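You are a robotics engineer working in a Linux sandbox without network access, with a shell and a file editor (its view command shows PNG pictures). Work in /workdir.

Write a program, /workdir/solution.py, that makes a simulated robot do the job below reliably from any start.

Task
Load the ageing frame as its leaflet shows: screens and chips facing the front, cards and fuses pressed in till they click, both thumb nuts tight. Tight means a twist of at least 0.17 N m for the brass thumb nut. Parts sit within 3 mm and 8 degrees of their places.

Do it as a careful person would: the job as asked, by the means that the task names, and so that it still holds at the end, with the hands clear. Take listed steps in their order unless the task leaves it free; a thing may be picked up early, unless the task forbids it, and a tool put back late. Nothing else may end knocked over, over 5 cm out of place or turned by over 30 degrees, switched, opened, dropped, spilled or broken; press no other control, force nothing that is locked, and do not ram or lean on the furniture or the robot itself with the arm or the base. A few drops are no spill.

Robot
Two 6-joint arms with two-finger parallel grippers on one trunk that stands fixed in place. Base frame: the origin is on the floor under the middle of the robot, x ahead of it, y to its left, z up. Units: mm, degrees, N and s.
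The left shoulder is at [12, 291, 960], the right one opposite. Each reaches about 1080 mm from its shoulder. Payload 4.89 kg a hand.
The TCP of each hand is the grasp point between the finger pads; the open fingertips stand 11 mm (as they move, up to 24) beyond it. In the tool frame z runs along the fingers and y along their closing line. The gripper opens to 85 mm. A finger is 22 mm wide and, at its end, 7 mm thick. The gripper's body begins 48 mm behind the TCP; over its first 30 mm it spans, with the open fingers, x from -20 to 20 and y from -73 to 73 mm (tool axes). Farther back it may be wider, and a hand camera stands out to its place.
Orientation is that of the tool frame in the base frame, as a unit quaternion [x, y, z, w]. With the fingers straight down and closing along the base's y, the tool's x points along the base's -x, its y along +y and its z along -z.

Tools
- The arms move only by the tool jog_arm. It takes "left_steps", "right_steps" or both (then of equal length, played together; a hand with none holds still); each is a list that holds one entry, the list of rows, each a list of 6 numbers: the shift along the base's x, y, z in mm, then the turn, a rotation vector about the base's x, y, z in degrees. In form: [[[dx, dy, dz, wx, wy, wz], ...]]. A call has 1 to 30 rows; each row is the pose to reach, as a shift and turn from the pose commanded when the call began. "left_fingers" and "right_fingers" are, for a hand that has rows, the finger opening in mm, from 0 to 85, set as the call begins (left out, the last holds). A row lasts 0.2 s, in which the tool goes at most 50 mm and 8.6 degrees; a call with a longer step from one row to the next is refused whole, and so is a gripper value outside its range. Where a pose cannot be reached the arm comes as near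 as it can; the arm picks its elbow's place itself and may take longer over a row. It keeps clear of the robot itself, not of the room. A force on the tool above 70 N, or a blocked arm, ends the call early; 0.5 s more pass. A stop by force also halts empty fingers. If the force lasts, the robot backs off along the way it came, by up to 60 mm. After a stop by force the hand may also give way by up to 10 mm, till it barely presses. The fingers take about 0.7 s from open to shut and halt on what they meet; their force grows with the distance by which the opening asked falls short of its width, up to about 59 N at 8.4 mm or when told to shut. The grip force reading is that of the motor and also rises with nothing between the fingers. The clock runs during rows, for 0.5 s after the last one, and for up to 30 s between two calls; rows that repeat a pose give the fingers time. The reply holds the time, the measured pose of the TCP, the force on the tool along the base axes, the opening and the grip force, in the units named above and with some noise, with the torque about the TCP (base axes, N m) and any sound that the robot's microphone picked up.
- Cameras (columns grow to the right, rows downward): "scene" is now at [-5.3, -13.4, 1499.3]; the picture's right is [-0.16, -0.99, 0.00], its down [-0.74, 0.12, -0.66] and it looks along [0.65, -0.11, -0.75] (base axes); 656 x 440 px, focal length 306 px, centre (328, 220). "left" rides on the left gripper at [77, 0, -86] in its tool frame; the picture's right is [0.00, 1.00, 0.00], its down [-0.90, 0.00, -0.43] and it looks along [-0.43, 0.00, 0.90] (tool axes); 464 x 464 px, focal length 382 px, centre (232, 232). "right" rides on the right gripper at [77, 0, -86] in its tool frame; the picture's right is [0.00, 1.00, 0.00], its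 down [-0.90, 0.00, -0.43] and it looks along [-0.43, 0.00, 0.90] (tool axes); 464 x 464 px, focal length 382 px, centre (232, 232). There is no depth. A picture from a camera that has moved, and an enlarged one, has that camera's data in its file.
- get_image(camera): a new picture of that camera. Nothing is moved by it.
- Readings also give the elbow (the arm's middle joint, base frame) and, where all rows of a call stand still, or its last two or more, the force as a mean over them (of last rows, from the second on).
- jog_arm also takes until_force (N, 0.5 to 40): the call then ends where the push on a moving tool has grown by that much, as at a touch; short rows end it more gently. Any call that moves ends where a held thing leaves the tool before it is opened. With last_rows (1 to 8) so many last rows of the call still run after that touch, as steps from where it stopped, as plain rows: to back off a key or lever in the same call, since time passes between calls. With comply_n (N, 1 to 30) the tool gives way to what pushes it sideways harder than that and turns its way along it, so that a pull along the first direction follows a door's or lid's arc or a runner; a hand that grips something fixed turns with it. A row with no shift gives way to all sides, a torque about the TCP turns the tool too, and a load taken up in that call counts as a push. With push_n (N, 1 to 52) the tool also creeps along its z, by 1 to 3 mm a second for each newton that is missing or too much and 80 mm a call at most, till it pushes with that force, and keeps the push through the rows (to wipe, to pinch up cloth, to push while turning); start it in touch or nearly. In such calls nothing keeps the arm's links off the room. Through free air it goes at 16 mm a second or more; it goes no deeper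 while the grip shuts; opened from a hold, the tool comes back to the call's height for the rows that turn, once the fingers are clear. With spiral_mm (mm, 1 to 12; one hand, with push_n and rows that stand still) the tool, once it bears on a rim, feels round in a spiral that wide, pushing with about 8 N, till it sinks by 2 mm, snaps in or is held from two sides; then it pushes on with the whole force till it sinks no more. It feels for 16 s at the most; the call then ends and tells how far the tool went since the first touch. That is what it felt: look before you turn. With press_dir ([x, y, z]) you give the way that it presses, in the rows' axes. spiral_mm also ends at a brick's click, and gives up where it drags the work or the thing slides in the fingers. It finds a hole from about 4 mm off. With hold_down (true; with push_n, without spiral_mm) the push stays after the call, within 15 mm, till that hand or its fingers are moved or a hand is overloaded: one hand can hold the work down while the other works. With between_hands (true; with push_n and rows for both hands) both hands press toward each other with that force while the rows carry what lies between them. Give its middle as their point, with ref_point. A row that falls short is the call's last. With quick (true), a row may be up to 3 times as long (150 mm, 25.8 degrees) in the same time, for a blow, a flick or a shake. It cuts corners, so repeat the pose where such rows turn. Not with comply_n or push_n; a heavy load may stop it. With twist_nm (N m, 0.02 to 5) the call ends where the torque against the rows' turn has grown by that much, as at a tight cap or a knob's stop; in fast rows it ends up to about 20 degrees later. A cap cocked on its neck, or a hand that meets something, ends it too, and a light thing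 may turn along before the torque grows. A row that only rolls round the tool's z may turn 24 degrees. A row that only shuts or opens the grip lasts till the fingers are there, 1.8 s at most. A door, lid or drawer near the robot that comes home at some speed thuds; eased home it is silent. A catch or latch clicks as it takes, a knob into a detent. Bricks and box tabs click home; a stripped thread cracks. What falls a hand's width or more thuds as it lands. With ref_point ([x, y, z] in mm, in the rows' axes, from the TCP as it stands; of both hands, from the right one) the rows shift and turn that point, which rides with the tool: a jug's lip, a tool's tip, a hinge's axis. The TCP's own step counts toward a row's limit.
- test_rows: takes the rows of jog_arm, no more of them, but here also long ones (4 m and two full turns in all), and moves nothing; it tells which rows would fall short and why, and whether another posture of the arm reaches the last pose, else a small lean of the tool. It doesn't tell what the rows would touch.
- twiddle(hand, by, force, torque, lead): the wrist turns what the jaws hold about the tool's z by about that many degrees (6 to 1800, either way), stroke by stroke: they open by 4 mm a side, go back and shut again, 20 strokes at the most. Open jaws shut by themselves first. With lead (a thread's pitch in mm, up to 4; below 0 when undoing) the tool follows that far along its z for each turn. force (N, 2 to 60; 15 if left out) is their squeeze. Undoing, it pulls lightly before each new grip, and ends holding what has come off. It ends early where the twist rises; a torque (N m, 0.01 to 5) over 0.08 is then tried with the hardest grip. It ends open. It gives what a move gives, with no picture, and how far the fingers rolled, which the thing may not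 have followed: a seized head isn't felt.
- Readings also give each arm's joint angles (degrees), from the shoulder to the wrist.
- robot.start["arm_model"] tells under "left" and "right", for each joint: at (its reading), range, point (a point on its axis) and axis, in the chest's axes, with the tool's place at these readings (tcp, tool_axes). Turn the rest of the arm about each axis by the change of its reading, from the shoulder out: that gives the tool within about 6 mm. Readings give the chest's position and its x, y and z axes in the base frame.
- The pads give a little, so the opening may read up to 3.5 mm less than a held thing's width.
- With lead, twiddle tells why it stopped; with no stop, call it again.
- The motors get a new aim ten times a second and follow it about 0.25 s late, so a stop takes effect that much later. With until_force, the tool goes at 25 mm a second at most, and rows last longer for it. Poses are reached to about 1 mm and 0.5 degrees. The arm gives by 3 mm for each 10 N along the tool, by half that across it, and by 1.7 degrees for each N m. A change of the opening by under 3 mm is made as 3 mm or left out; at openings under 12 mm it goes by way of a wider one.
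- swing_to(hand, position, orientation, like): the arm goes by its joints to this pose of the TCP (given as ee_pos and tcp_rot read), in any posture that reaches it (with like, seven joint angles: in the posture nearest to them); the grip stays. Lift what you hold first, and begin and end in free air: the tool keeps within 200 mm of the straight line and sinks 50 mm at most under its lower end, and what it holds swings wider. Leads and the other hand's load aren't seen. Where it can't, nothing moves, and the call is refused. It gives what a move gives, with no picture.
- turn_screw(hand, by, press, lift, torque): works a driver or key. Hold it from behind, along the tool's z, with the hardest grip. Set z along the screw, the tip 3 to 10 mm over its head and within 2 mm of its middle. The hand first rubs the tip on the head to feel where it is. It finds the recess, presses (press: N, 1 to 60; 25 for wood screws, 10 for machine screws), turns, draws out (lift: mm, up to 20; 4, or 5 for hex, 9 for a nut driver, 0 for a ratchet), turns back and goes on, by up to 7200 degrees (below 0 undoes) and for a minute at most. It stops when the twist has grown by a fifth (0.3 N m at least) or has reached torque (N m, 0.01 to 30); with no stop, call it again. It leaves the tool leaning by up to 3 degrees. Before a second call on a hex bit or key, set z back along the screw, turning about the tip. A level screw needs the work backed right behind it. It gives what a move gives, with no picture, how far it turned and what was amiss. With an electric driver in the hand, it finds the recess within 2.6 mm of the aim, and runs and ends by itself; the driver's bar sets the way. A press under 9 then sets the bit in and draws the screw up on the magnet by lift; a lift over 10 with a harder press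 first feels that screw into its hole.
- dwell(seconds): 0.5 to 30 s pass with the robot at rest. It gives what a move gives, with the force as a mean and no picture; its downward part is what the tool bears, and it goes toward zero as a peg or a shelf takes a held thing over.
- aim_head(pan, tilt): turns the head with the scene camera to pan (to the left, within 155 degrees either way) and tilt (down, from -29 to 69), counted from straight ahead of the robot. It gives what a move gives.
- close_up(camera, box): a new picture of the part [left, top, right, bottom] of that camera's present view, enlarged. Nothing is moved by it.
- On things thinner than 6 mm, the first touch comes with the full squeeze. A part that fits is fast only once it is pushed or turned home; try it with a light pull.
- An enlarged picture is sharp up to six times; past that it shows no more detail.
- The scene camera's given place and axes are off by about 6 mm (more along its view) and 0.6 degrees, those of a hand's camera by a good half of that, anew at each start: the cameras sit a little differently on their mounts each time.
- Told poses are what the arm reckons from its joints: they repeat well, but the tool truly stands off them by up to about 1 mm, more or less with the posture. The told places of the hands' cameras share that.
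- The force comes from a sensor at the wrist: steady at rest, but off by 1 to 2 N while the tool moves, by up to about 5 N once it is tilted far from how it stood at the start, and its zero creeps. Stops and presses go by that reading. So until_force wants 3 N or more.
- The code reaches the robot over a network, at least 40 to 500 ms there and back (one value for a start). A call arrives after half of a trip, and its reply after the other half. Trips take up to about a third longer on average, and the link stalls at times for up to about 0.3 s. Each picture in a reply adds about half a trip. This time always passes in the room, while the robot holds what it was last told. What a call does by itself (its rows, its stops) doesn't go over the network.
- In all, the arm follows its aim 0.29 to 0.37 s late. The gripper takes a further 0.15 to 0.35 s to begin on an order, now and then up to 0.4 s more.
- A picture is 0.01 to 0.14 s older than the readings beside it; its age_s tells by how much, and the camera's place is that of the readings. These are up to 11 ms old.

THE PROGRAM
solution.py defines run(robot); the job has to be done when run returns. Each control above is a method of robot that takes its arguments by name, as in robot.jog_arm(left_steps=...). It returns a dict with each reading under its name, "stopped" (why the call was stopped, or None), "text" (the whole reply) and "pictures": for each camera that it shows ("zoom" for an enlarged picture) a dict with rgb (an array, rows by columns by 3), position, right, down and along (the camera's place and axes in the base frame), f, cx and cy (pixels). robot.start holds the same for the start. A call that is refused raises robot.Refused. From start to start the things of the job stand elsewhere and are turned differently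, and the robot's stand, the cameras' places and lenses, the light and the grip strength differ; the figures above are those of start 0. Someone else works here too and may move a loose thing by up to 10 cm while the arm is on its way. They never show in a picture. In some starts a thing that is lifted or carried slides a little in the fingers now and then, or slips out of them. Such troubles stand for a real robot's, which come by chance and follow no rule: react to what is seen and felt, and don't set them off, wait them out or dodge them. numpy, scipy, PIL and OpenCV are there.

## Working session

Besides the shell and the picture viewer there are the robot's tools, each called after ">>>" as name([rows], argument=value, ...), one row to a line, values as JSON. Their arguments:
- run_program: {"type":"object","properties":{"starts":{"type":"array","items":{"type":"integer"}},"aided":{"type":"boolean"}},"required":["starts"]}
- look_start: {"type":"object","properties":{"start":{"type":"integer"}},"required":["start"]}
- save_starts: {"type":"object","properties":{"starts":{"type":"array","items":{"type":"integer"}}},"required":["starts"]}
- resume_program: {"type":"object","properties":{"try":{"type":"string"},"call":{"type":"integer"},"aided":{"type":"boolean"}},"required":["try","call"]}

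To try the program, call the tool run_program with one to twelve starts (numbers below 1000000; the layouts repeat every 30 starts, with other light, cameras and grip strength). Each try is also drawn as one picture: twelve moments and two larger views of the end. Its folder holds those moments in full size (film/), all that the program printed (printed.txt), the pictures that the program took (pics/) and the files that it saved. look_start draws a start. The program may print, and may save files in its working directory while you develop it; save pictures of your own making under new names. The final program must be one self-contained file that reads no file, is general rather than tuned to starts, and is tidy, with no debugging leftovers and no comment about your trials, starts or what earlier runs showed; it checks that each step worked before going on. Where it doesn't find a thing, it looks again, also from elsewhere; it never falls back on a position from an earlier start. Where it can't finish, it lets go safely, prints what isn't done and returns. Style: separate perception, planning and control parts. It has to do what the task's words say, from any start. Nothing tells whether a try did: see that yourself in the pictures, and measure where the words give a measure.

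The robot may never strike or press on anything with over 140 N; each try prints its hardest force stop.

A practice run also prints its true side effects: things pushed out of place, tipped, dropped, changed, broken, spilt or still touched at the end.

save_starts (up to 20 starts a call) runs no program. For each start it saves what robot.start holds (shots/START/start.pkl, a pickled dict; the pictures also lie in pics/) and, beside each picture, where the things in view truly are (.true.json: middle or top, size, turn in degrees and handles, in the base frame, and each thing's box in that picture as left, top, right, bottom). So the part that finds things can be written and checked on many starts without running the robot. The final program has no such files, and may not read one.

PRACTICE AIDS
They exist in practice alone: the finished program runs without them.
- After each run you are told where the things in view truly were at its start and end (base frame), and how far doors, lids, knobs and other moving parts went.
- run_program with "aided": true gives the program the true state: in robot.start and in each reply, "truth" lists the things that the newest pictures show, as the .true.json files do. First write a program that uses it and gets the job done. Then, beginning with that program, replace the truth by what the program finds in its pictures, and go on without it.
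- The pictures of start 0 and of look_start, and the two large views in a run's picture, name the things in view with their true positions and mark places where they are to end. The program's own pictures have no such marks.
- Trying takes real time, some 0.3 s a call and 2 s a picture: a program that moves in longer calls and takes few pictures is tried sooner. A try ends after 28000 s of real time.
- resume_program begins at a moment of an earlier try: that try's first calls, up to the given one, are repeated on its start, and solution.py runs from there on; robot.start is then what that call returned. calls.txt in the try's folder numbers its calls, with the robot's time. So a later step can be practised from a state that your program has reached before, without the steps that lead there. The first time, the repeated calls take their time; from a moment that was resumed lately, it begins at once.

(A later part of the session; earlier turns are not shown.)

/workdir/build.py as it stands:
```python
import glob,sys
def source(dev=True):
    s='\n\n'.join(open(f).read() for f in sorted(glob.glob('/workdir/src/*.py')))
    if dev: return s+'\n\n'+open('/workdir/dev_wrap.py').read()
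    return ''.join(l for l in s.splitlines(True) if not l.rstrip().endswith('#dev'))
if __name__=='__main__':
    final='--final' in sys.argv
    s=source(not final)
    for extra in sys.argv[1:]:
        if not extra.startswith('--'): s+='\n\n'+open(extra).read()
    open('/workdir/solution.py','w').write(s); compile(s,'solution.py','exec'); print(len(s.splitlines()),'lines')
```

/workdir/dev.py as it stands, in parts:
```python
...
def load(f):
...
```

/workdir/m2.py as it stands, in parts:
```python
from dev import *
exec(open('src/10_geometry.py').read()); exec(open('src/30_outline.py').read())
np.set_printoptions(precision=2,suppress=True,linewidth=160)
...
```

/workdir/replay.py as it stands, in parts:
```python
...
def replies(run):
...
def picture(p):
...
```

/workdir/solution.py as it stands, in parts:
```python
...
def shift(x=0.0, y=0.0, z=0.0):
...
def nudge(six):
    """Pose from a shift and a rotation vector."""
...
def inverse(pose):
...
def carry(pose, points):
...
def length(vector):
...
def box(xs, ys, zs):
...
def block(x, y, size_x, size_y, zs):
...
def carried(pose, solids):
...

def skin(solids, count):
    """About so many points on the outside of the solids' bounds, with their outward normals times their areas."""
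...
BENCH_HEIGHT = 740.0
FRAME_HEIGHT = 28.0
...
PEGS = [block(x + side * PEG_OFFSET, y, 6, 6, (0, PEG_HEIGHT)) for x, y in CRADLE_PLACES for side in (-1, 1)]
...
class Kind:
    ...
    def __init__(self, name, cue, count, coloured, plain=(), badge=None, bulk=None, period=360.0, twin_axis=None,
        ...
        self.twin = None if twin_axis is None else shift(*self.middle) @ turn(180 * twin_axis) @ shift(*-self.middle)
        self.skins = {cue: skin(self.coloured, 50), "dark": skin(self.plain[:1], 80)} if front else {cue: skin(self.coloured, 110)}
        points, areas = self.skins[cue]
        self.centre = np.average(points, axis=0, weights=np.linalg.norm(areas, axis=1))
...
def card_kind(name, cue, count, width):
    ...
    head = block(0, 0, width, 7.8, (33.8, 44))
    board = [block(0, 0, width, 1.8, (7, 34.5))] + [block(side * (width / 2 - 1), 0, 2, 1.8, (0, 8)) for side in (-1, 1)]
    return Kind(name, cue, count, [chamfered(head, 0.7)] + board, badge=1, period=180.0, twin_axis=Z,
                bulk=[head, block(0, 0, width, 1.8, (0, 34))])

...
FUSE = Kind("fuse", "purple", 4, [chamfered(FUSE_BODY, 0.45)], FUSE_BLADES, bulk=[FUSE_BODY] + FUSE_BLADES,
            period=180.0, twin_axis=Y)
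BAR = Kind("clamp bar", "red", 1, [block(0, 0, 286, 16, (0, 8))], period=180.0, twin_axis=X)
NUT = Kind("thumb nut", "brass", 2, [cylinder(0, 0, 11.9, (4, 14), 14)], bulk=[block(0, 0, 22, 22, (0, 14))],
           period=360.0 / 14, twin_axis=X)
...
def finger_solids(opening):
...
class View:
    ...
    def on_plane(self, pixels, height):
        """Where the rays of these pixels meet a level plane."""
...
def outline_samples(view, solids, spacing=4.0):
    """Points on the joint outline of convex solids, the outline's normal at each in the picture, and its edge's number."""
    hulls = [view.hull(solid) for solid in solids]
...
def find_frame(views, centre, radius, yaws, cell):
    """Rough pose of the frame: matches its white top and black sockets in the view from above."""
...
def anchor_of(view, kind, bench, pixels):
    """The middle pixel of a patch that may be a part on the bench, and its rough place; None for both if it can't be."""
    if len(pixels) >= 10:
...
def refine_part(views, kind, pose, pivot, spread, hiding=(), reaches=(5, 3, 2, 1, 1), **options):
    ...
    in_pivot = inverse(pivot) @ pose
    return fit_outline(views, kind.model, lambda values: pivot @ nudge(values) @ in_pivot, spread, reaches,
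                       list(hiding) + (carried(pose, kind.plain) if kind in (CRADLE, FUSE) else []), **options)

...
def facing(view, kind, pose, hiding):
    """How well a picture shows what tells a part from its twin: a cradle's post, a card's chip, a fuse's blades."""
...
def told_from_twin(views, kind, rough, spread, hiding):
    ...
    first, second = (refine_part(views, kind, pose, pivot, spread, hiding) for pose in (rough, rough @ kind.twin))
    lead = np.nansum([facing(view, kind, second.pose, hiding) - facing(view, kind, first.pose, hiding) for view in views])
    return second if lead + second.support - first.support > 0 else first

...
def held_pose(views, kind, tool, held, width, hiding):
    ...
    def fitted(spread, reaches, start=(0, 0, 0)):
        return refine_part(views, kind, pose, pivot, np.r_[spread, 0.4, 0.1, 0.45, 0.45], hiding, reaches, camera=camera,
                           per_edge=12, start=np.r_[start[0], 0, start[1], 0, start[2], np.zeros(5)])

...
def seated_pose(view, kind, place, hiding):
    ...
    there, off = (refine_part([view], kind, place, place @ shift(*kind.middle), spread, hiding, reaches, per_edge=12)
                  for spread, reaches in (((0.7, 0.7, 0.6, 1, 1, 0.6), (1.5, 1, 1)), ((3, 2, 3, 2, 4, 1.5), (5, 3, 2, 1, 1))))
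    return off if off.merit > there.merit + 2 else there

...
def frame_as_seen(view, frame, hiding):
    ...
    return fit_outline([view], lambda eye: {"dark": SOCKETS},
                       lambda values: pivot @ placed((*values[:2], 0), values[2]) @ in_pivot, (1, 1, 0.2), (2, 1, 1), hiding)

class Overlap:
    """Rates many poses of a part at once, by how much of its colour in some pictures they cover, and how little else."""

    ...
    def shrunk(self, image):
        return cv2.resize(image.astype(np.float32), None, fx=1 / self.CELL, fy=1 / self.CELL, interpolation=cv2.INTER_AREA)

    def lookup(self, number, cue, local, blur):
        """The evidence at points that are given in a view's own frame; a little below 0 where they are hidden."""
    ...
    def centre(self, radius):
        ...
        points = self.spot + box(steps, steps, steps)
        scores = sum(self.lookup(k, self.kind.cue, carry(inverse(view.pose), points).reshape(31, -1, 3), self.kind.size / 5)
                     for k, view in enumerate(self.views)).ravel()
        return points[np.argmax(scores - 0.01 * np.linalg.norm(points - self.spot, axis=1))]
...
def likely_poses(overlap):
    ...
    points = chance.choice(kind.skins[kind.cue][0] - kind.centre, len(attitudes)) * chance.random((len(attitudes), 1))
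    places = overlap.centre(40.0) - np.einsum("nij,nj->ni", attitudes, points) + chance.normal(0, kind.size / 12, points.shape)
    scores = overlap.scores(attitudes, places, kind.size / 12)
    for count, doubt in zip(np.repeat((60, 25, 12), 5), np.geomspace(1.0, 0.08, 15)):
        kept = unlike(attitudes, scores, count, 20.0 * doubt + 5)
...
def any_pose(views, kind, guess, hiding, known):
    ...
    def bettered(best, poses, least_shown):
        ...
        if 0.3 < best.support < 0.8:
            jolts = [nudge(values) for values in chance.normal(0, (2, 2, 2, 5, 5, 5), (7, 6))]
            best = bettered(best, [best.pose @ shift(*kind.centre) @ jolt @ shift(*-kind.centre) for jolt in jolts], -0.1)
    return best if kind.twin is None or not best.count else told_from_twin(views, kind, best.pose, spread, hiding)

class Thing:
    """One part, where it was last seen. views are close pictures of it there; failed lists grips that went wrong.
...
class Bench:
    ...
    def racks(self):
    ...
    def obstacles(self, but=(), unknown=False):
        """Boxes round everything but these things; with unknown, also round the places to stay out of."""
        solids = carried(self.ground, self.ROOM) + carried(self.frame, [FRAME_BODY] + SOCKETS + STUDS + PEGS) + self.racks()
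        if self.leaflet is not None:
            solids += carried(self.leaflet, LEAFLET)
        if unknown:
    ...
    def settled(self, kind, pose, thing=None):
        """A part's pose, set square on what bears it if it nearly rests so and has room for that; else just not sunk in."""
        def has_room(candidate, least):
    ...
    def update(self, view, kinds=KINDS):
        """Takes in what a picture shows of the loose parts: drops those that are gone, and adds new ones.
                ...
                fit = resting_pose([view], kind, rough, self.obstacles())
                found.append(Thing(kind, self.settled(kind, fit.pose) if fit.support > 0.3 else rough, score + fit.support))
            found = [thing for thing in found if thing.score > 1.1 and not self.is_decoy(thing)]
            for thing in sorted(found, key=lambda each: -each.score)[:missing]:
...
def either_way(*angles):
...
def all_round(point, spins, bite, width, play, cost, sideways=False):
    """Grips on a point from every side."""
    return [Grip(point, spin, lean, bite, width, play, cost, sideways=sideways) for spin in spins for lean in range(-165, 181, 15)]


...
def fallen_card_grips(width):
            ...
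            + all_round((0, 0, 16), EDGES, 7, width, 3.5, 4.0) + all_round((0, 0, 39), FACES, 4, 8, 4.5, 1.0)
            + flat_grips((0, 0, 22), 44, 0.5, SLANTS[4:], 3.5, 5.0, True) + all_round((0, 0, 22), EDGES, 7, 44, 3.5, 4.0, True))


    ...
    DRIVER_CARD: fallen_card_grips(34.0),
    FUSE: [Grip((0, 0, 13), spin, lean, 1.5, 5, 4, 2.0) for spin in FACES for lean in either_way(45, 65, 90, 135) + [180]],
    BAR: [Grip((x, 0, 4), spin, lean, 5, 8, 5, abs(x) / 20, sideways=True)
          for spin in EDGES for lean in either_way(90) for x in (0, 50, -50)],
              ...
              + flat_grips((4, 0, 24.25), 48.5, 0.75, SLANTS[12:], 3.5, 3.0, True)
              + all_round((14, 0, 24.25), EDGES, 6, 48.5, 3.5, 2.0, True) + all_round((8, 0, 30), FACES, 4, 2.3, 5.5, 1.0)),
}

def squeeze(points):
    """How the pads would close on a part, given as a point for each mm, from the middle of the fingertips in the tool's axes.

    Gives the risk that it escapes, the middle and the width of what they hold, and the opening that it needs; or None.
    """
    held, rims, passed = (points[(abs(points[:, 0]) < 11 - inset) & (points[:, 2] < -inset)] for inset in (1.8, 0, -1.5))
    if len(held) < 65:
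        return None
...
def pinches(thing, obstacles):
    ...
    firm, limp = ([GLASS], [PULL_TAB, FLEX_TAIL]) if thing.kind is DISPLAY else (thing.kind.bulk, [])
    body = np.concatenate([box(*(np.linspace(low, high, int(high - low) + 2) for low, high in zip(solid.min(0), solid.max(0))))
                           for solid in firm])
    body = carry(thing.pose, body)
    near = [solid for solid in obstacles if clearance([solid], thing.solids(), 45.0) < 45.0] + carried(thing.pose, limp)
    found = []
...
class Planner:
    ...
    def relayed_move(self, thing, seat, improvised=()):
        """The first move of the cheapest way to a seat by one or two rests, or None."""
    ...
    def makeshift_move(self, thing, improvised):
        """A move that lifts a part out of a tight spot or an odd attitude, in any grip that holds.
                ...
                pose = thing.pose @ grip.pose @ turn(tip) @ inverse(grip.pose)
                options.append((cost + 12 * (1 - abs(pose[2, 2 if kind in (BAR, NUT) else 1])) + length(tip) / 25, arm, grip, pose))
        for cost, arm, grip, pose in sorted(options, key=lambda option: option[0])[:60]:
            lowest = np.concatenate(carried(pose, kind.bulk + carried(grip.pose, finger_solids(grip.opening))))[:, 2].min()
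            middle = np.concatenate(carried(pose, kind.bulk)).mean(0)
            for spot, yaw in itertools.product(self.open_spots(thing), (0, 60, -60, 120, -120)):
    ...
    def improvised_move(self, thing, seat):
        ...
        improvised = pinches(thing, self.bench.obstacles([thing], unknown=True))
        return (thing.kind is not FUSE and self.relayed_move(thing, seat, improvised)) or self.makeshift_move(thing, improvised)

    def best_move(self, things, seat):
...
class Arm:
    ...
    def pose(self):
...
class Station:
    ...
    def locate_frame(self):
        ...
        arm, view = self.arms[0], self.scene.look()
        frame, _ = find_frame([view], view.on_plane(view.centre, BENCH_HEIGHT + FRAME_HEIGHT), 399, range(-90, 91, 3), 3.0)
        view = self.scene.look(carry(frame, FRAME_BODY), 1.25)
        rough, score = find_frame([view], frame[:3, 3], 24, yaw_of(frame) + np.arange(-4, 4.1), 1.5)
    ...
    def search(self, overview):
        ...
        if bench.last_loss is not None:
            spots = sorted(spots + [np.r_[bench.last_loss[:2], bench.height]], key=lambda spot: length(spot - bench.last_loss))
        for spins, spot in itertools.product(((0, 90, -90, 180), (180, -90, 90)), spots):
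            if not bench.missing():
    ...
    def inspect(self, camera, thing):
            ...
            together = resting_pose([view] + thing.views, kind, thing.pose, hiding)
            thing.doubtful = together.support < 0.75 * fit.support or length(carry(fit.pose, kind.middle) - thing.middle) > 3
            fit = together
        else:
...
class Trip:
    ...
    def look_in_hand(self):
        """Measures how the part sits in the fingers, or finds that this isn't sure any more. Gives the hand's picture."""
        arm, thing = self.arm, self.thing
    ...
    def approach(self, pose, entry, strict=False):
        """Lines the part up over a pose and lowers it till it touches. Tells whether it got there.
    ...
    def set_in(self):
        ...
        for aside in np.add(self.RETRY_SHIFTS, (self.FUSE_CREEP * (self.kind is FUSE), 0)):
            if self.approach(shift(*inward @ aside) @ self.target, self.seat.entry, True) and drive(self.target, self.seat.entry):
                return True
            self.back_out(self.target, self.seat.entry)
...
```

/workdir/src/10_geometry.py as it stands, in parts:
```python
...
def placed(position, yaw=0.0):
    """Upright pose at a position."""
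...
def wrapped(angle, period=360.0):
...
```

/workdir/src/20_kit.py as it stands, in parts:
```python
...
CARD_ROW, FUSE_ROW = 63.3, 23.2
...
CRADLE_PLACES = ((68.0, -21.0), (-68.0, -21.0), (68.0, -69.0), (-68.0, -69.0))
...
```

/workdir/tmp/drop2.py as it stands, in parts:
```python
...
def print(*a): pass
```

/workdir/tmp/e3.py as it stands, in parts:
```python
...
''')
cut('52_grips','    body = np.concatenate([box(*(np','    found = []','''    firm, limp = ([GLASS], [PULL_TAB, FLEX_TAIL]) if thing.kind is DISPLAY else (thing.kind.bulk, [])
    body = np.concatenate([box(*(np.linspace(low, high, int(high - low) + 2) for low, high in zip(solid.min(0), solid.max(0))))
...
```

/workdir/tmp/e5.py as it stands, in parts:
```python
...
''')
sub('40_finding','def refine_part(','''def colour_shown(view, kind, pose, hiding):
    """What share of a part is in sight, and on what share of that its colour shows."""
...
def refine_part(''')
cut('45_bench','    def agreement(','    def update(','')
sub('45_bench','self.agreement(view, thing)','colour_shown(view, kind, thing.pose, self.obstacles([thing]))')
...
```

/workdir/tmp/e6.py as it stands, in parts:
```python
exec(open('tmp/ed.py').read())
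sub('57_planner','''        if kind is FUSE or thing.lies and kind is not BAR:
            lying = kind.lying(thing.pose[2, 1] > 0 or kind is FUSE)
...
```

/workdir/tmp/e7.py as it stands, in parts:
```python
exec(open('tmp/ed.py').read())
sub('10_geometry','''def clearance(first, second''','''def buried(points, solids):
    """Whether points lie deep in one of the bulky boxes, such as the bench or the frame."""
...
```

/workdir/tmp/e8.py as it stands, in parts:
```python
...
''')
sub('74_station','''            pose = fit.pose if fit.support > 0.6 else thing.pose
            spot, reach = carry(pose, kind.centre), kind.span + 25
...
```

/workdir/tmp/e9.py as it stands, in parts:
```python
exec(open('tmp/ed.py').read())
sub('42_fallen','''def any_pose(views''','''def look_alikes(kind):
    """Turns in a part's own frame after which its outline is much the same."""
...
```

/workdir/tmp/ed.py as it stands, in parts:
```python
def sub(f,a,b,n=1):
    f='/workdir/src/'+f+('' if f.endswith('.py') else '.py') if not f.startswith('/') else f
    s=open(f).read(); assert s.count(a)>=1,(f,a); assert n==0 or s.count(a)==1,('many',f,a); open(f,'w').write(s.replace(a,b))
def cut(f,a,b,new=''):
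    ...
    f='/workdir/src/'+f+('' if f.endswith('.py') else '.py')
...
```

```bash
cd /workdir && python3 - <<'E'
exec(open('tmp/ed.py').read())
sub('20_kit','''        self.skins = {cue: skin(self.coloured, 50), "dark": skin(self.plain[:1], 80)} if front else {cue: skin(self.coloured, 110)}
''','''        self.skins = ({cue: skin(self.coloured, 50), "dark": skin(self.plain[:1], 80)} if front
                      else {cue: skin(self.coloured, 110)})
''')
sub('20_kit','''    board = [block(0, 0, width, 1.8, (7, 34.5))] + [block(side * (width / 2 - 1), 0, 2, 1.8, (0, 8)) for side in (-1, 1)]
''','''    board = [block(0, 0, width, 1.8, (7, 34.5))]
    board += [block(side * (width / 2 - 1), 0, 2, 1.8, (0, 8)) for side in (-1, 1)]
''')
sub('30_outline',"Points on the joint outline of convex solids, the outline's normal at each in the picture, and its edge's number.","Points on the joint outline of convex solids, each with its normal in the picture and its edge's number.")
sub('40_finding',"The middle pixel of a patch that may be a part on the bench, and its rough place; None for both if it can't be.","The middle pixel and the rough place of a patch that may be a part on the bench; else None for both.")
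sub('40_finding','''facing(view, kind, first.pose, hiding) for view in views])''','''facing(view, kind, first.pose, hiding)
                      for view in views])''')
sub('40_finding','''hiding, reaches, camera=camera,
                           per_edge=12,''','''hiding, reaches,
                           camera=camera, per_edge=12,''')
sub('40_finding','''(1.5, 1, 1)), ((3, 2, 3, 2, 4, 1.5), (5, 3, 2, 1, 1))))''','''(1.5, 1, 1)),
                                          ((3, 2, 3, 2, 4, 1.5), (5, 3, 2, 1, 1))))''')
sub('40_finding','''@ in_pivot, (1, 1, 0.2), (2, 1, 1), hiding)''','''@ in_pivot,
                       (1, 1, 0.2), (2, 1, 1), hiding)''')
sub('42_fallen',"Rates many poses of a part at once, by how much of its colour in some pictures they cover, and how little else.","Rates many poses of a part at once: by how much of its colour they cover in some views, and how little else.")
sub('42_fallen','''fy=1 / self.CELL, interpolation''','''fy=1 / self.CELL,
                          interpolation''')
sub('42_fallen','''        scores = sum(self.lookup(k, self.kind.cue, carry(inverse(view.pose), points).reshape(31, -1, 3), self.kind.size / 5)
''','''        blur = self.kind.size / 5
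        scores = sum(self.lookup(k, self.kind.cue, carry(inverse(view.pose), points).reshape(len(steps), -1, 3), blur)
''')
sub('42_fallen','''attitudes, points) + chance.normal(0, kind.size / 12, points.shape)
''','''attitudes, points)
    places += chance.normal(0, kind.size / 12, points.shape)
''')
sub('42_fallen','''            jolts = [nudge(values) for values in chance.normal(0, (2, 2, 2, 5, 5, 5), (7, 6))]
            best = bettered(best, [best.pose @ shift(*kind.centre) @ jolt @ shift(*-kind.centre) for jolt in jolts], -0.1)
''','''            jolts = [shift(*kind.centre) @ nudge(values) @ shift(*-kind.centre)
                     for values in chance.normal(0, (2, 2, 2, 5, 5, 5), (7, 6))]
            best = bettered(best, [best.pose @ jolt for jolt in jolts], -0.1)
''')
sub('45_bench','''STUDS + PEGS) + self.racks()
''','''STUDS + PEGS)
        solids += self.racks()
''')
sub('45_bench',"A part's pose, set square on what bears it if it nearly rests so and has room for that; else just not sunk in.","A part's pose, set square on what bears it if it nearly rests so and has room; else just not sunk in.")
sub('45_bench','''                found.append(Thing(kind, self.settled(kind, fit.pose) if fit.support > 0.3 else rough, score + fit.support))
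''','''                pose = self.settled(kind, fit.pose) if fit.support > 0.3 else rough
                found.append(Thing(kind, pose, score + fit.support))
''')
sub('52_grips','''sideways=sideways) for spin in spins for lean in range(-165''','''sideways=sideways)
            for spin in spins for lean in range(-165''')
sub('52_grips','''3.5, 5.0, True) + all_round((0, 0, 22)''','''3.5, 5.0, True)
            + all_round((0, 0, 22)''')
sub('52_grips','''5, 4, 2.0) for spin in FACES for lean in either_way(45, 65''','''5, 4, 2.0)
           for spin in FACES for lean in either_way(45, 65''')
sub('52_grips','''3.5, 2.0, True) + all_round((8, 0, 30)''','''3.5, 2.0, True)
              + all_round((8, 0, 30)''')
sub('52_grips','''"""How the pads would close on a part, given as a point for each mm, from the middle of the fingertips in the tool's axes.

    Gives the risk that it escapes, the middle and the width of what they hold, and the opening that it needs; or None.
''','''"""How the pads would close on a part, given as a point for each mm, from between the fingertips in the tool's axes.

    Gives the risk that it escapes, the middle and the width of what they hold, and the opening that it needs; or None.
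''')
sub('52_grips','''    held, rims, passed = (points[(abs(points[:, 0]) < 11 - inset) & (points[:, 2] < -inset)] for inset''','''    held, rims, passed = (points[(abs(points[:, 0]) < 11 - inset) & (points[:, 2] < -inset)]
                          for inset''')
sub('52_grips','''    body = np.concatenate([box(*(np.linspace(low, high, int(high - low) + 2) for low, high in zip(solid.min(0), solid.max(0))))
                           for solid in firm])
    body = carry(thing.pose, body)
''','''    body = carry(thing.pose, np.concatenate([lattice(solid) for solid in firm]))
''')
sub('10_geometry','''def skin(solids, count):''','''def lattice(solid):
    """Points about a mm apart that fill a solid's bounds, up to its faces."""
    return box(*(np.linspace(low, high, int(high - low) + 2) for low, high in zip(solid.min(0), solid.max(0))))


def skin(solids, count):''')
sub('57_planner','''                options.append((cost + 12 * (1 - abs(pose[2, 2 if kind in (BAR, NUT) else 1])) + length(tip) / 25, arm, grip, pose))
''','''                slant = 1 - abs(pose[2, 2 if kind in (BAR, NUT) else 1])
                options.append((cost + 12 * slant + length(tip) / 25, arm, grip, pose))
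''')
sub('57_planner','''            lowest = np.concatenate(carried(pose, kind.bulk + carried(grip.pose, finger_solids(grip.opening))))[:, 2].min()
''','''            fingers = carried(grip.pose, finger_solids(grip.opening))
            lowest = np.concatenate(carried(pose, kind.bulk + fingers))[:, 2].min()
''')
sub('57_planner','''        return (thing.kind is not FUSE and self.relayed_move(thing, seat, improvised)) or self.makeshift_move(thing, improvised)
''','''        relayed = None if thing.kind is FUSE else self.relayed_move(thing, seat, improvised)
        return relayed or self.makeshift_move(thing, improvised)
''')
sub('74_station','''        frame, _ = find_frame([view], view.on_plane(view.centre, BENCH_HEIGHT + FRAME_HEIGHT), 399, range(-90, 91, 3), 3.0)
''','''        ahead = view.on_plane(view.centre, BENCH_HEIGHT + FRAME_HEIGHT)
        frame, _ = find_frame([view], ahead, 399, range(-90, 91, 3), 3.0)
''')
sub('74_station','''            spots = sorted(spots + [np.r_[bench.last_loss[:2], bench.height]], key=lambda spot: length(spot - bench.last_loss))
''','''            spots.append(np.r_[bench.last_loss[:2], bench.height])
            spots.sort(key=lambda spot: length(spot - bench.last_loss))
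''')
sub('74_station','''            thing.doubtful = together.support < 0.75 * fit.support or length(carry(fit.pose, kind.middle) - thing.middle) > 3
''','''            moved = length(carry(fit.pose, kind.middle) - thing.middle)
            thing.doubtful = together.support < 0.75 * fit.support or moved > 3
''')
sub('76_trip',"Measures how the part sits in the fingers, or finds that this isn't sure any more. Gives the hand's picture.","Measures how the part sits in the fingers, or finds that this isn't sure. Gives the hand's picture.")
sub('76_trip','''            if self.approach(shift(*inward @ aside) @ self.target, self.seat.entry, True) and drive(self.target, self.seat.entry):
''','''            aim = shift(*inward @ aside) @ self.target
            if self.approach(aim, self.seat.entry, strict=True) and drive(self.target, self.seat.entry):
''')
E
python3 build.py --final; awk 'length($0)>120 {print NR": "$0}' solution.py; python3 -c "
import importlib.util as u; s=u.spec_from_file_location('s','solution.py'); m=u.module_from_spec(s); s.loader.exec_module(m); print('ok')"; sed -n 27,46p dev_wrap.py
cat > tmp/headaway.py <<'E'
_run = run
class _Shifted:
    def __init__(self, robot, pan):
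        self.robot = robot; self.Refused = robot.Refused
        start = dict(robot.start)
        reply = robot.aim_head(pan=start["head pan, tilt"][0] + pan, tilt=start["head pan, tilt"][1])
        print(sorted(reply), list(reply.get('pictures', {})))
        pictures = dict(start["pictures"]); start.update(reply)
        pictures["scene"] = robot.get_image(camera="scene")["pictures"]["scene"]
        start["pictures"] = pictures; self.start = start
        print(start["head pan, tilt"])
    def __getattr__(self, name): return getattr(self.robot, name)
_steps = leaflet_steps
leaflet_steps = lambda: _steps()[:2]
def run(robot):
    _run(_Shifted(robot, 65 if robot.start["head pan, tilt"][0] < -5 else -45))
E
python3 build.py tmp/headaway.py
```

```text
2511 lines
ok
class Logged:
    def __init__(self, robot, first=0):
        self.robot, self.start, self.Refused = robot, robot.start, robot.Refused
        DEV['n'] = first; DEV['file'] = open('log.txt', 'w'); self.out = open('replies.pkl', 'wb')
        pickle.dump((first, 'start', {}, _bare(robot.start)), self.out)
    def __getattr__(self, name):
        def call(**kw):
            try: r = getattr(self.robot, name)(**kw)
            except self.Refused as e:
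                log('REFUSED', name, e); raise
            DEV['n'] += 1; DEV['t'] = r.get('time_s', DEV['t'])
            pickle.dump((DEV['n'], name, kw, _bare(r)), self.out); self.out.flush()
            words = ' | '.join(l for l in r['text'].splitlines() if l.strip() and not l.startswith(_SKIP) and 'joints allow' not in l).replace('the force on the tool changed by as much as was asked; the commanded pose now lies on the row\'s line, as far along as the tool got', 'touch')
            if name not in ('get_image', 'close_up'):
                side = kw.get('hand') or ('left' if 'left_steps' in kw else 'right')
                opts = {k: v for k, v in kw.items() if not k.endswith('_steps')}
                rows = kw.get(side + '_steps', [[]])[0]
                log('  >', name, side[0], len(rows), opts, np.array(r[side + '_ee_pos']), 'F', np.array(r[side + '_ft_force']), 'M', np.array(r[side + '_moment']), 'w', r[side + '_grip_width'], 'g', r[side + '_gripper_force'], words[:400])
            return r
        return call
2660 lines
```

>>> run_program(starts=[0,1], aided=true)

```text
start 0: the program ran to its end; ended at 178 s after 93 calls; force stops 0; side effects: none; picture: runs/032_start0/film.png
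truly, at the start (base frame, mm): brown module cradle middle [517.0, -243.0, 766.0], turned 160.0 degrees; burn-in display middle [423.0, -120.0, 774.0], turned -45.0 degrees; brown module cradle middle [563.0, 57.0, 766.0], turned -47.0 degrees; burn-in display middle [447.0, -96.0, 774.0], turned -45.0 degrees; brown module cradle middle [671.0, 185.0, 766.0], turned 90.0 degrees; burn-in display middle [471.0, -72.0, 774.0], turned -45.0 degrees; brown module cradle middle [643.0, 98.0, 766.0], turned -47.0 degrees; burn-in display middle [495.0, -48.0, 774.0], turned -45.0 degrees; red clamp bar middle [767.0, -87.0, 744.0], turned -46.0 degrees; purple blade fuse middle [693.0, -394.0, 743.0], turned 154.0 degrees; green driver card middle [848.0, -323.0, 766.0], turned -45.0 degrees; purple blade fuse middle [779.0, -467.0, 743.0], turned -172.0 degrees; green driver card middle [872.0, -299.0, 766.0], turned -45.0 degrees; purple blade fuse middle [757.0, -383.0, 747.0], turned -42.0 degrees; green driver card middle [920.0, -251.0, 766.0], turned -45.0 degrees; purple blade fuse middle [800.0, -353.0, 755.0], turned -45.0 degrees
truly, at the end (base frame, mm): brown module cradle middle [517.0, -243.0, 766.0], turned 160.0 degrees; burn-in display middle [423.0, -120.0, 774.0], turned -45.0 degrees; brown module cradle middle [563.0, 57.0, 766.0], turned -47.0 degrees; burn-in display middle [447.0, -96.0, 774.0], turned -45.0 degrees; brown module cradle middle [671.0, 185.0, 766.0], turned 90.0 degrees; burn-in display middle [471.0, -72.0, 774.0], turned -45.0 degrees; brown module cradle middle [643.0, 98.0, 766.0], turned -47.0 degrees; burn-in display middle [495.0, -48.0, 774.0], turned -45.0 degrees; red clamp bar middle [767.0, -87.0, 744.0], turned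 -46.0 degrees; purple blade fuse middle [693.0, -394.0, 743.0], turned 154.0 degrees; green driver card middle [706.0, -118.0, 790.0], turned -45.0 degrees; purple blade fuse middle [779.0, -467.0, 743.0], turned -172.0 degrees; green driver card middle [872.0, -299.0, 766.0], turned -45.0 degrees; purple blade fuse middle [757.0, -383.0, 747.0], turned -42.0 degrees; green driver card middle [920.0, -251.0, 766.0], turned -45.0 degrees; purple blade fuse middle [800.0, -353.0, 755.0], turned -45.0 degrees
['chest axes', 'chest position', 'head pan, tilt', 'left_ee_pos', 'left_elbow', 'left_ft_force', 'left_grip_width', 'left_gripper_force', 'left_joint angles', 'left_moment', 'left_tcp_rot', 'pictures', 'right_ee_pos', 'right_elbow', 'right_ft_force', 'right_grip_width', 'right_gripper_force', 'right_joint angles', 'right_moment', 'right_tcp_rot', 'stopped', 'text', 'time_s', 'truth'] []
[55.6, 48.8]
The frame is loaded.

start 1: the program ran to its end; ended at 196 s after 95 calls; force stops 0; side effects: none; picture: runs/032_start1/film.png
truly, at the start (base frame, mm): brown module cradle middle [606.0, 68.0, 766.0], turned -33.0 degrees; burn-in display middle [458.0, -85.0, 774.0], turned -45.0 degrees; brown module cradle middle [706.0, 232.0, 766.0], turned 130.0 degrees; burn-in display middle [482.0, -61.0, 774.0], turned -45.0 degrees; brown module cradle middle [649.0, 107.0, 766.0], turned -47.0 degrees; burn-in display middle [506.0, -37.0, 774.0], turned -45.0 degrees; brown module cradle middle [714.0, 103.0, 766.0], turned -47.0 degrees; burn-in display middle [530.0, -13.0, 774.0], turned -45.0 degrees; red clamp bar middle [811.0, -60.0, 744.0], turned -46.0 degrees; purple blade fuse middle [763.0, -390.0, 755.0], turned -45.0 degrees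; green driver card middle [883.0, -288.0, 766.0], turned -45.0 degrees; purple blade fuse middle [815.0, -365.0, 745.0], turned -118.0 degrees; green driver card middle [907.0, -264.0, 766.0], turned -45.0 degrees; purple blade fuse middle [811.0, -342.0, 755.0], turned -45.0 degrees; green driver card middle [955.0, -216.0, 766.0], turned -45.0 degrees; purple blade fuse middle [835.0, -318.0, 755.0], turned -45.0 degrees
truly, at the end (base frame, mm): brown module cradle middle [606.0, 68.0, 766.0], turned -33.0 degrees; burn-in display middle [458.0, -85.0, 774.0], turned -45.0 degrees; brown module cradle middle [706.0, 232.0, 766.0], turned 130.0 degrees; burn-in display middle [482.0, -61.0, 774.0], turned -45.0 degrees; brown module cradle middle [649.0, 107.0, 766.0], turned -47.0 degrees; burn-in display middle [506.0, -37.0, 774.0], turned -45.0 degrees; brown module cradle middle [714.0, 103.0, 766.0], turned -47.0 degrees; burn-in display middle [530.0, -13.0, 774.0], turned -45.0 degrees; red clamp bar middle [811.0, -60.0, 744.0], turned -46.0 degrees; purple blade fuse middle [763.0, -390.0, 755.0], turned -45.0 degrees; green driver card middle [742.0, -83.0, 790.0], turned -45.0 degrees; purple blade fuse middle [815.0, -365.0, 745.0], turned -118.0 degrees; green driver card middle [907.0, -264.0, 766.0], turned -45.0 degrees; purple blade fuse middle [811.0, -342.0, 755.0], turned -45.0 degrees; green driver card middle [955.0, -216.0, 766.0], turned -45.0 degrees; purple blade fuse middle [835.0, -318.0, 755.0], turned -45.0 degrees
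['chest axes', 'chest position', 'head pan, tilt', 'left_ee_pos', 'left_elbow', 'left_ft_force', 'left_grip_width', 'left_gripper_force', 'left_joint angles', 'left_moment', 'left_tcp_rot', 'pictures', 'right_ee_pos', 'right_elbow', 'right_ft_force', 'right_grip_width', 'right_gripper_force', 'right_joint angles', 'right_moment', 'right_tcp_rot', 'stopped', 'text', 'time_s', 'truth'] []
[-48.4, 47.8]
The frame is loaded.
```

```bash
cd /workdir && grep -h "frame \[\|aim_head\|calibrated\|leaflet\|search" runs/032_start0/log.txt runs/032_start1/log.txt | cut -c1-170
```

```text
[4 9s] frame [  2.39 439.21 768.  ] -88.00 0.14
[5 12s]   > aim_head r 0 {pan:65.60, tilt:48.80} [ 380.7 -399.7 1100. ] F [0.3 0.  0.6] M [0.   0.04 0.  ] w 85.30 g 0.00 
[8 12s] frame [ 35.04 426.58 768.  ] -91.00 0.14
[9 16s]   > aim_head r 0 {pan:30.60, tilt:48.80} [ 380.7 -399.7 1100. ] F [-0.2  0.1  0. ] M [-0.01 -0.04  0.  ] w 85.30 g 0.00 
[12 16s] frame [ 48.78 493.92 768.  ] 32.00 0.17
[13 20s]   > aim_head r 0 {pan:90.60, tilt:48.80} [ 380.7 -399.7 1100. ] F [ 0.2  0.3 -0.1] M [-0.04  0.02  0.  ] w 85.30 g 0.10 
[16 20s] frame [-236.56  714.71  768.  ] -94.00 0.00
[17 24s]   > aim_head r 0 {pan:-4.40, tilt:48.80} [ 380.7 -399.7 1100. ] F [ 0.2 -0.2  0.2] M [0.03 0.03 0.  ] w 85.30 g 0.10 
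[20 24s] frame [ 675.37 -168.17  768.  ] -45.00 0.83
[32 49s] calibrated right [ 683.56 -185.09  768.25] -44.89 [-0.25 -0.17  0.25  0.11  1.83  0.26  3.09  0.22  0.16 -0.04] 0.96
[38 68s] calibrated right [ 683.56 -185.07  768.11] -44.89 [-0.01  0.01  0.01 -0.    1.8   0.2   3.21  0.22  0.17 -0.04] 0.96
[43 73s] leaflet [ 14. 226. -28.] -47.89 0.54
[4 9s] frame [  32.62 -436.61  768.  ] 37.00 0.01
[5 12s]   > aim_head r 0 {pan:-38.40, tilt:47.80} [ 379.9 -399.6 1100. ] F [-0.4 -0.2 -0.4] M [ 0.03 -0.07 -0.01] w 85.20 g 0.10 
[8 12s] frame [  27.11 -426.76  768.  ] 40.00 0.12
[9 16s]   > aim_head r 0 {pan:-73.40, tilt:47.80} [ 379.9 -399.6 1099.9] F [-0.4 -0.3 -0.3] M [ 0.05 -0.06 -0.01] w 85.20 g 0.10 
[12 16s] frame [ -94.12 -465.28  768.  ] -91.00 0.00
[13 20s]   > aim_head r 0 {pan:-13.40, tilt:47.80} [ 379.9 -399.6 1100. ] F [-0.3 -0.3 -0.3] M [ 0.05 -0.04 -0.01] w 85.20 g 0.10 
[16 20s] frame [ 712.22 -152.29  768.  ] -45.00 0.79
[28 45s] calibrated right [ 719.64 -150.61  768.5 ] -45.12 [-0.45 -1.07  0.5  -0.12  0.94 -0.46  3.99  0.04  0.09  0.38] 0.96
[34 64s] calibrated right [ 719.64 -150.58  768.11] -45.12 [-0.01  0.02  0.01 -0.    0.81 -0.57  4.34  0.05  0.14  0.4 ] 0.96
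[39 69s] leaflet [ 14. 208. -28.] -46.62 0.53
```

```bash
cd /workdir && ls runs/031_start108 | head -20; python3 - <<'E'
import pickle
f=open('runs/031_start108/replies.pkl','rb'); last=None
while True:
    try: k,n,kw,r=pickle.load(f)
    except EOFError: break
    if r.get('truth'): last=(k,r['truth'])
print(last[0]); 
for t in last[1][:30]: print(str(t)[:260])
E
```

```text
calls.txt
film
film.png
log.txt
pics
printed.txt
replies.pkl
solution.py
states.pkl
507
{'name': 'brown module cradle', 'centre': [623.0, -222.0, 794.0], 'size': [122.0, 20.0, 52.0], 'yaw': -45.0, 'tilt': 0, 'foot_top_z': [768.0, 820.0]}
{'name': 'burn-in display', 'centre': [754.0, -285.0, 804.0], 'size': [84.0, 60.0, 2.0], 'yaw': -45.0, 'tilt': 89, 'foot_top_z': [774.0, 834.0]}
{'name': 'brown module cradle', 'centre': [656.0, -187.0, 794.0], 'size': [122.0, 20.0, 52.0], 'yaw': -45.0, 'tilt': 0, 'foot_top_z': [768.0, 820.0]}
{'name': 'burn-in display', 'centre': [656.0, -188.0, 804.0], 'size': [84.0, 60.0, 2.0], 'yaw': -45.0, 'tilt': 88, 'foot_top_z': [774.0, 834.0]}
{'name': 'brown module cradle', 'centre': [753.0, -284.0, 794.0], 'size': [122.0, 20.0, 52.0], 'yaw': -45.0, 'tilt': 0, 'foot_top_z': [768.0, 820.0]}
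{'name': 'burn-in display', 'centre': [720.0, -319.0, 804.0], 'size': [84.0, 60.0, 2.0], 'yaw': -45.0, 'tilt': 90, 'foot_top_z': [774.0, 834.0]}
{'name': 'brown module cradle', 'centre': [719.0, -317.0, 794.0], 'size': [122.0, 20.0, 52.0], 'yaw': -45.0, 'tilt': 0, 'foot_top_z': [768.0, 820.0]}
{'name': 'burn-in display', 'centre': [625.0, -222.0, 804.0], 'size': [84.0, 60.0, 2.0], 'yaw': -45.0, 'tilt': 90, 'foot_top_z': [774.0, 834.0]}
{'name': 'red clamp bar', 'centre': [765.0, -176.0, 817.0], 'size': [286.0, 16.0, 8.0], 'yaw': 135.0, 'tilt': 0, 'foot_top_z': [813.0, 821.0]}
{'name': 'purple blade fuse', 'centre': [714.0, -182.0, 779.0], 'size': [19.0, 5.0, 19.0], 'yaw': -45.0, 'tilt': 0, 'foot_top_z': [769.0, 789.0]}
{'name': 'green driver card', 'centre': [773.0, -185.0, 790.0], 'size': [34.0, 8.0, 44.0], 'yaw': -45.0, 'tilt': 0, 'foot_top_z': [768.0, 812.0]}
{'name': 'purple blade fuse', 'centre': [745.0, -213.0, 779.0], 'size': [19.0, 5.0, 19.0], 'yaw': -45.0, 'tilt': 0, 'foot_top_z': [769.0, 788.0]}
{'name': 'green driver card', 'centre': [804.0, -216.0, 790.0], 'size': [34.0, 8.0, 44.0], 'yaw': -45.0, 'tilt': 0, 'foot_top_z': [768.0, 812.0]}
{'name': 'purple blade fuse', 'centre': [776.0, -244.0, 779.0], 'size': [19.0, 5.0, 19.0], 'yaw': -45.0, 'tilt': 0, 'foot_top_z': [769.0, 789.0]}
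{'name': 'green driver card', 'centre': [742.0, -154.0, 790.0], 'size': [34.0, 8.0, 44.0], 'yaw': -45.0, 'tilt': 0, 'foot_top_z': [768.0, 812.0]}
{'name': 'purple blade fuse', 'centre': [807.0, -275.0, 779.0], 'size': [19.0, 5.0, 19.0], 'yaw': -45.0, 'tilt': 0, 'foot_top_z': [769.0, 789.0]}
```

```bash
cd /workdir && ls start0/pics; cat > tmp/t47.py <<'E'
exec(open('off.py').read())
import glob,pickle
rows={}
for d in sorted(glob.glob('runs/029_*')+glob.glob('runs/031_*')):
    f=open(d+'/replies.pkl','rb'); last=None
    while True:
        try: k,n,kw,r=pickle.load(f)
        except EOFError: break
        if r.get('truth') and sum(t['name']=='burn-in display' for t in r['truth'])==4: last=r['truth']
    cr=[t['centre'] for t in last if 'cradle' in t['name']]
    if len(cr)<4 or min(c[2] for c in cr)<790: continue
    fr=placed(np.mean(cr,0),-45)@shift(0,45,-26)
    for t in last:
        p=carry(inverse(fr),t['centre'])
        if 'display' in t['name']:
            x,y=min(CRADLE_PLACES,key=lambda c:length(p[:2]-c)); rows.setdefault('d',[]).append([p[0]-x,p[1]-y,p[2],t['tilt'],t['yaw']])
        if 'cradle' in t['name']:
            x,y=min(CRADLE_PLACES,key=lambda c:length(p[:2]-c)); rows.setdefault('c',[]).append([p[0]-x,p[1]-y,p[2],t['tilt'],t['yaw']])
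        if 'bar' in t['name']: rows.setdefault('b',[]).append([p[0],p[1]-CARD_ROW,p[2],t['tilt'],wrapped(t['yaw'],180)])
for k,v in rows.items():
    v=np.array(v); print(k,len(v),'mean',v.mean(0).round(2),'sd',v.std(0).round(2),'min',v.min(0).round(1),'max',v.max(0).round(1))
E
python3 tmp/t47.py
```

```text
000_left.json
000_left.png
000_right.json
000_right.png
000_scene.json
000_scene.png
c 92 mean [ -0.  -0.  26.   0. -45.] sd [0.29 0.31 0.   0.   0.  ] min [ -0.8  -0.7  26.    0.  -45. ] max [  0.6   0.9  26.    0.  -45. ]
d 92 mean [  0.58   0.15  36.    90.02 -45.  ] sd [0.57 0.53 0.   0.81 0.  ] min [ -0.6  -1.1  36.   88.  -45. ] max [  2.1   1.7  36.   94.  -45. ]
b 23 mean [  0.29   0.13  49.     0.   -45.  ] sd [0.61 0.45 0.   0.   0.  ] min [ -0.7  -0.6  49.    0.  -45. ] max [  1.6   0.9  49.    0.  -45. ]
```

```bash
cd /workdir
cat tmp/drop2.py
```

```text
class Dropped(Exception): pass
def run(robot):
    robot = Logged(robot); job = Job(robot); st = job.station
    rng = np.random.default_rng(int(robot.start['pictures']['scene']['rgb'].astype(int).sum()))
    job.seats = [s for s in job.seats if s.name != 'thumb nut 2']
    todo = {s.name for s in job.seats if rng.random() < .42}
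    now = [None]; bring = Trip.bring
    def dropping(trip, pose, height):
        arm = trip.arm
        if now[0] in todo and length(trip.part[:2, 3] - pose[:2, 3]) > 40:
            todo.discard(now[0])
            def cutting(poses, opening=None):
                k = int(rng.integers(1, max(min(len(poses) - 3, 12), 2)))
                arm.play(poses[:k]); arm.play(poses[k:k + 2] + poses[k + 1:k + 2] * 3, arm.width + 9)
                log('DROP', trip.kind.name, k, show(st, trip.part))
                arm.play([raised(arm.pose, 30), raised(arm.pose, 60)]); arm.set_fingers(0); arm.play([raised(arm.pose, -20)])
                raise Dropped
            arm.follow = cutting
            try: bring(trip, pose, height)
            except Dropped: pass
            finally: del arm.follow
            trip.check_hold()
        return bring(trip, pose, height)
    Trip.bring = dropping
    st.set_up()
    for seat in job.seats:
        now[0] = seat.name
        try:
            while not seat.thing: job.work_on(seat)
            log('DONE', seat.name, seat.moves)
        except Trouble as t: log('FAILED', seat.name, str(t))
        except Exception: log('FAILED', seat.name, traceback.format_exc())
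    try: st.review(job.seats)
    except Exception: log('FAILED review', traceback.format_exc())
    log('UNDONE', [s.name for s in job.undone()])
    st.park(st.arms)
import builtins
def print(*a): pass
```

```bash
cd /workdir && rm -rf src_run33 && cp -r src src_run33 && python3 build.py tmp/drop2.py
```

```text
2682 lines
```

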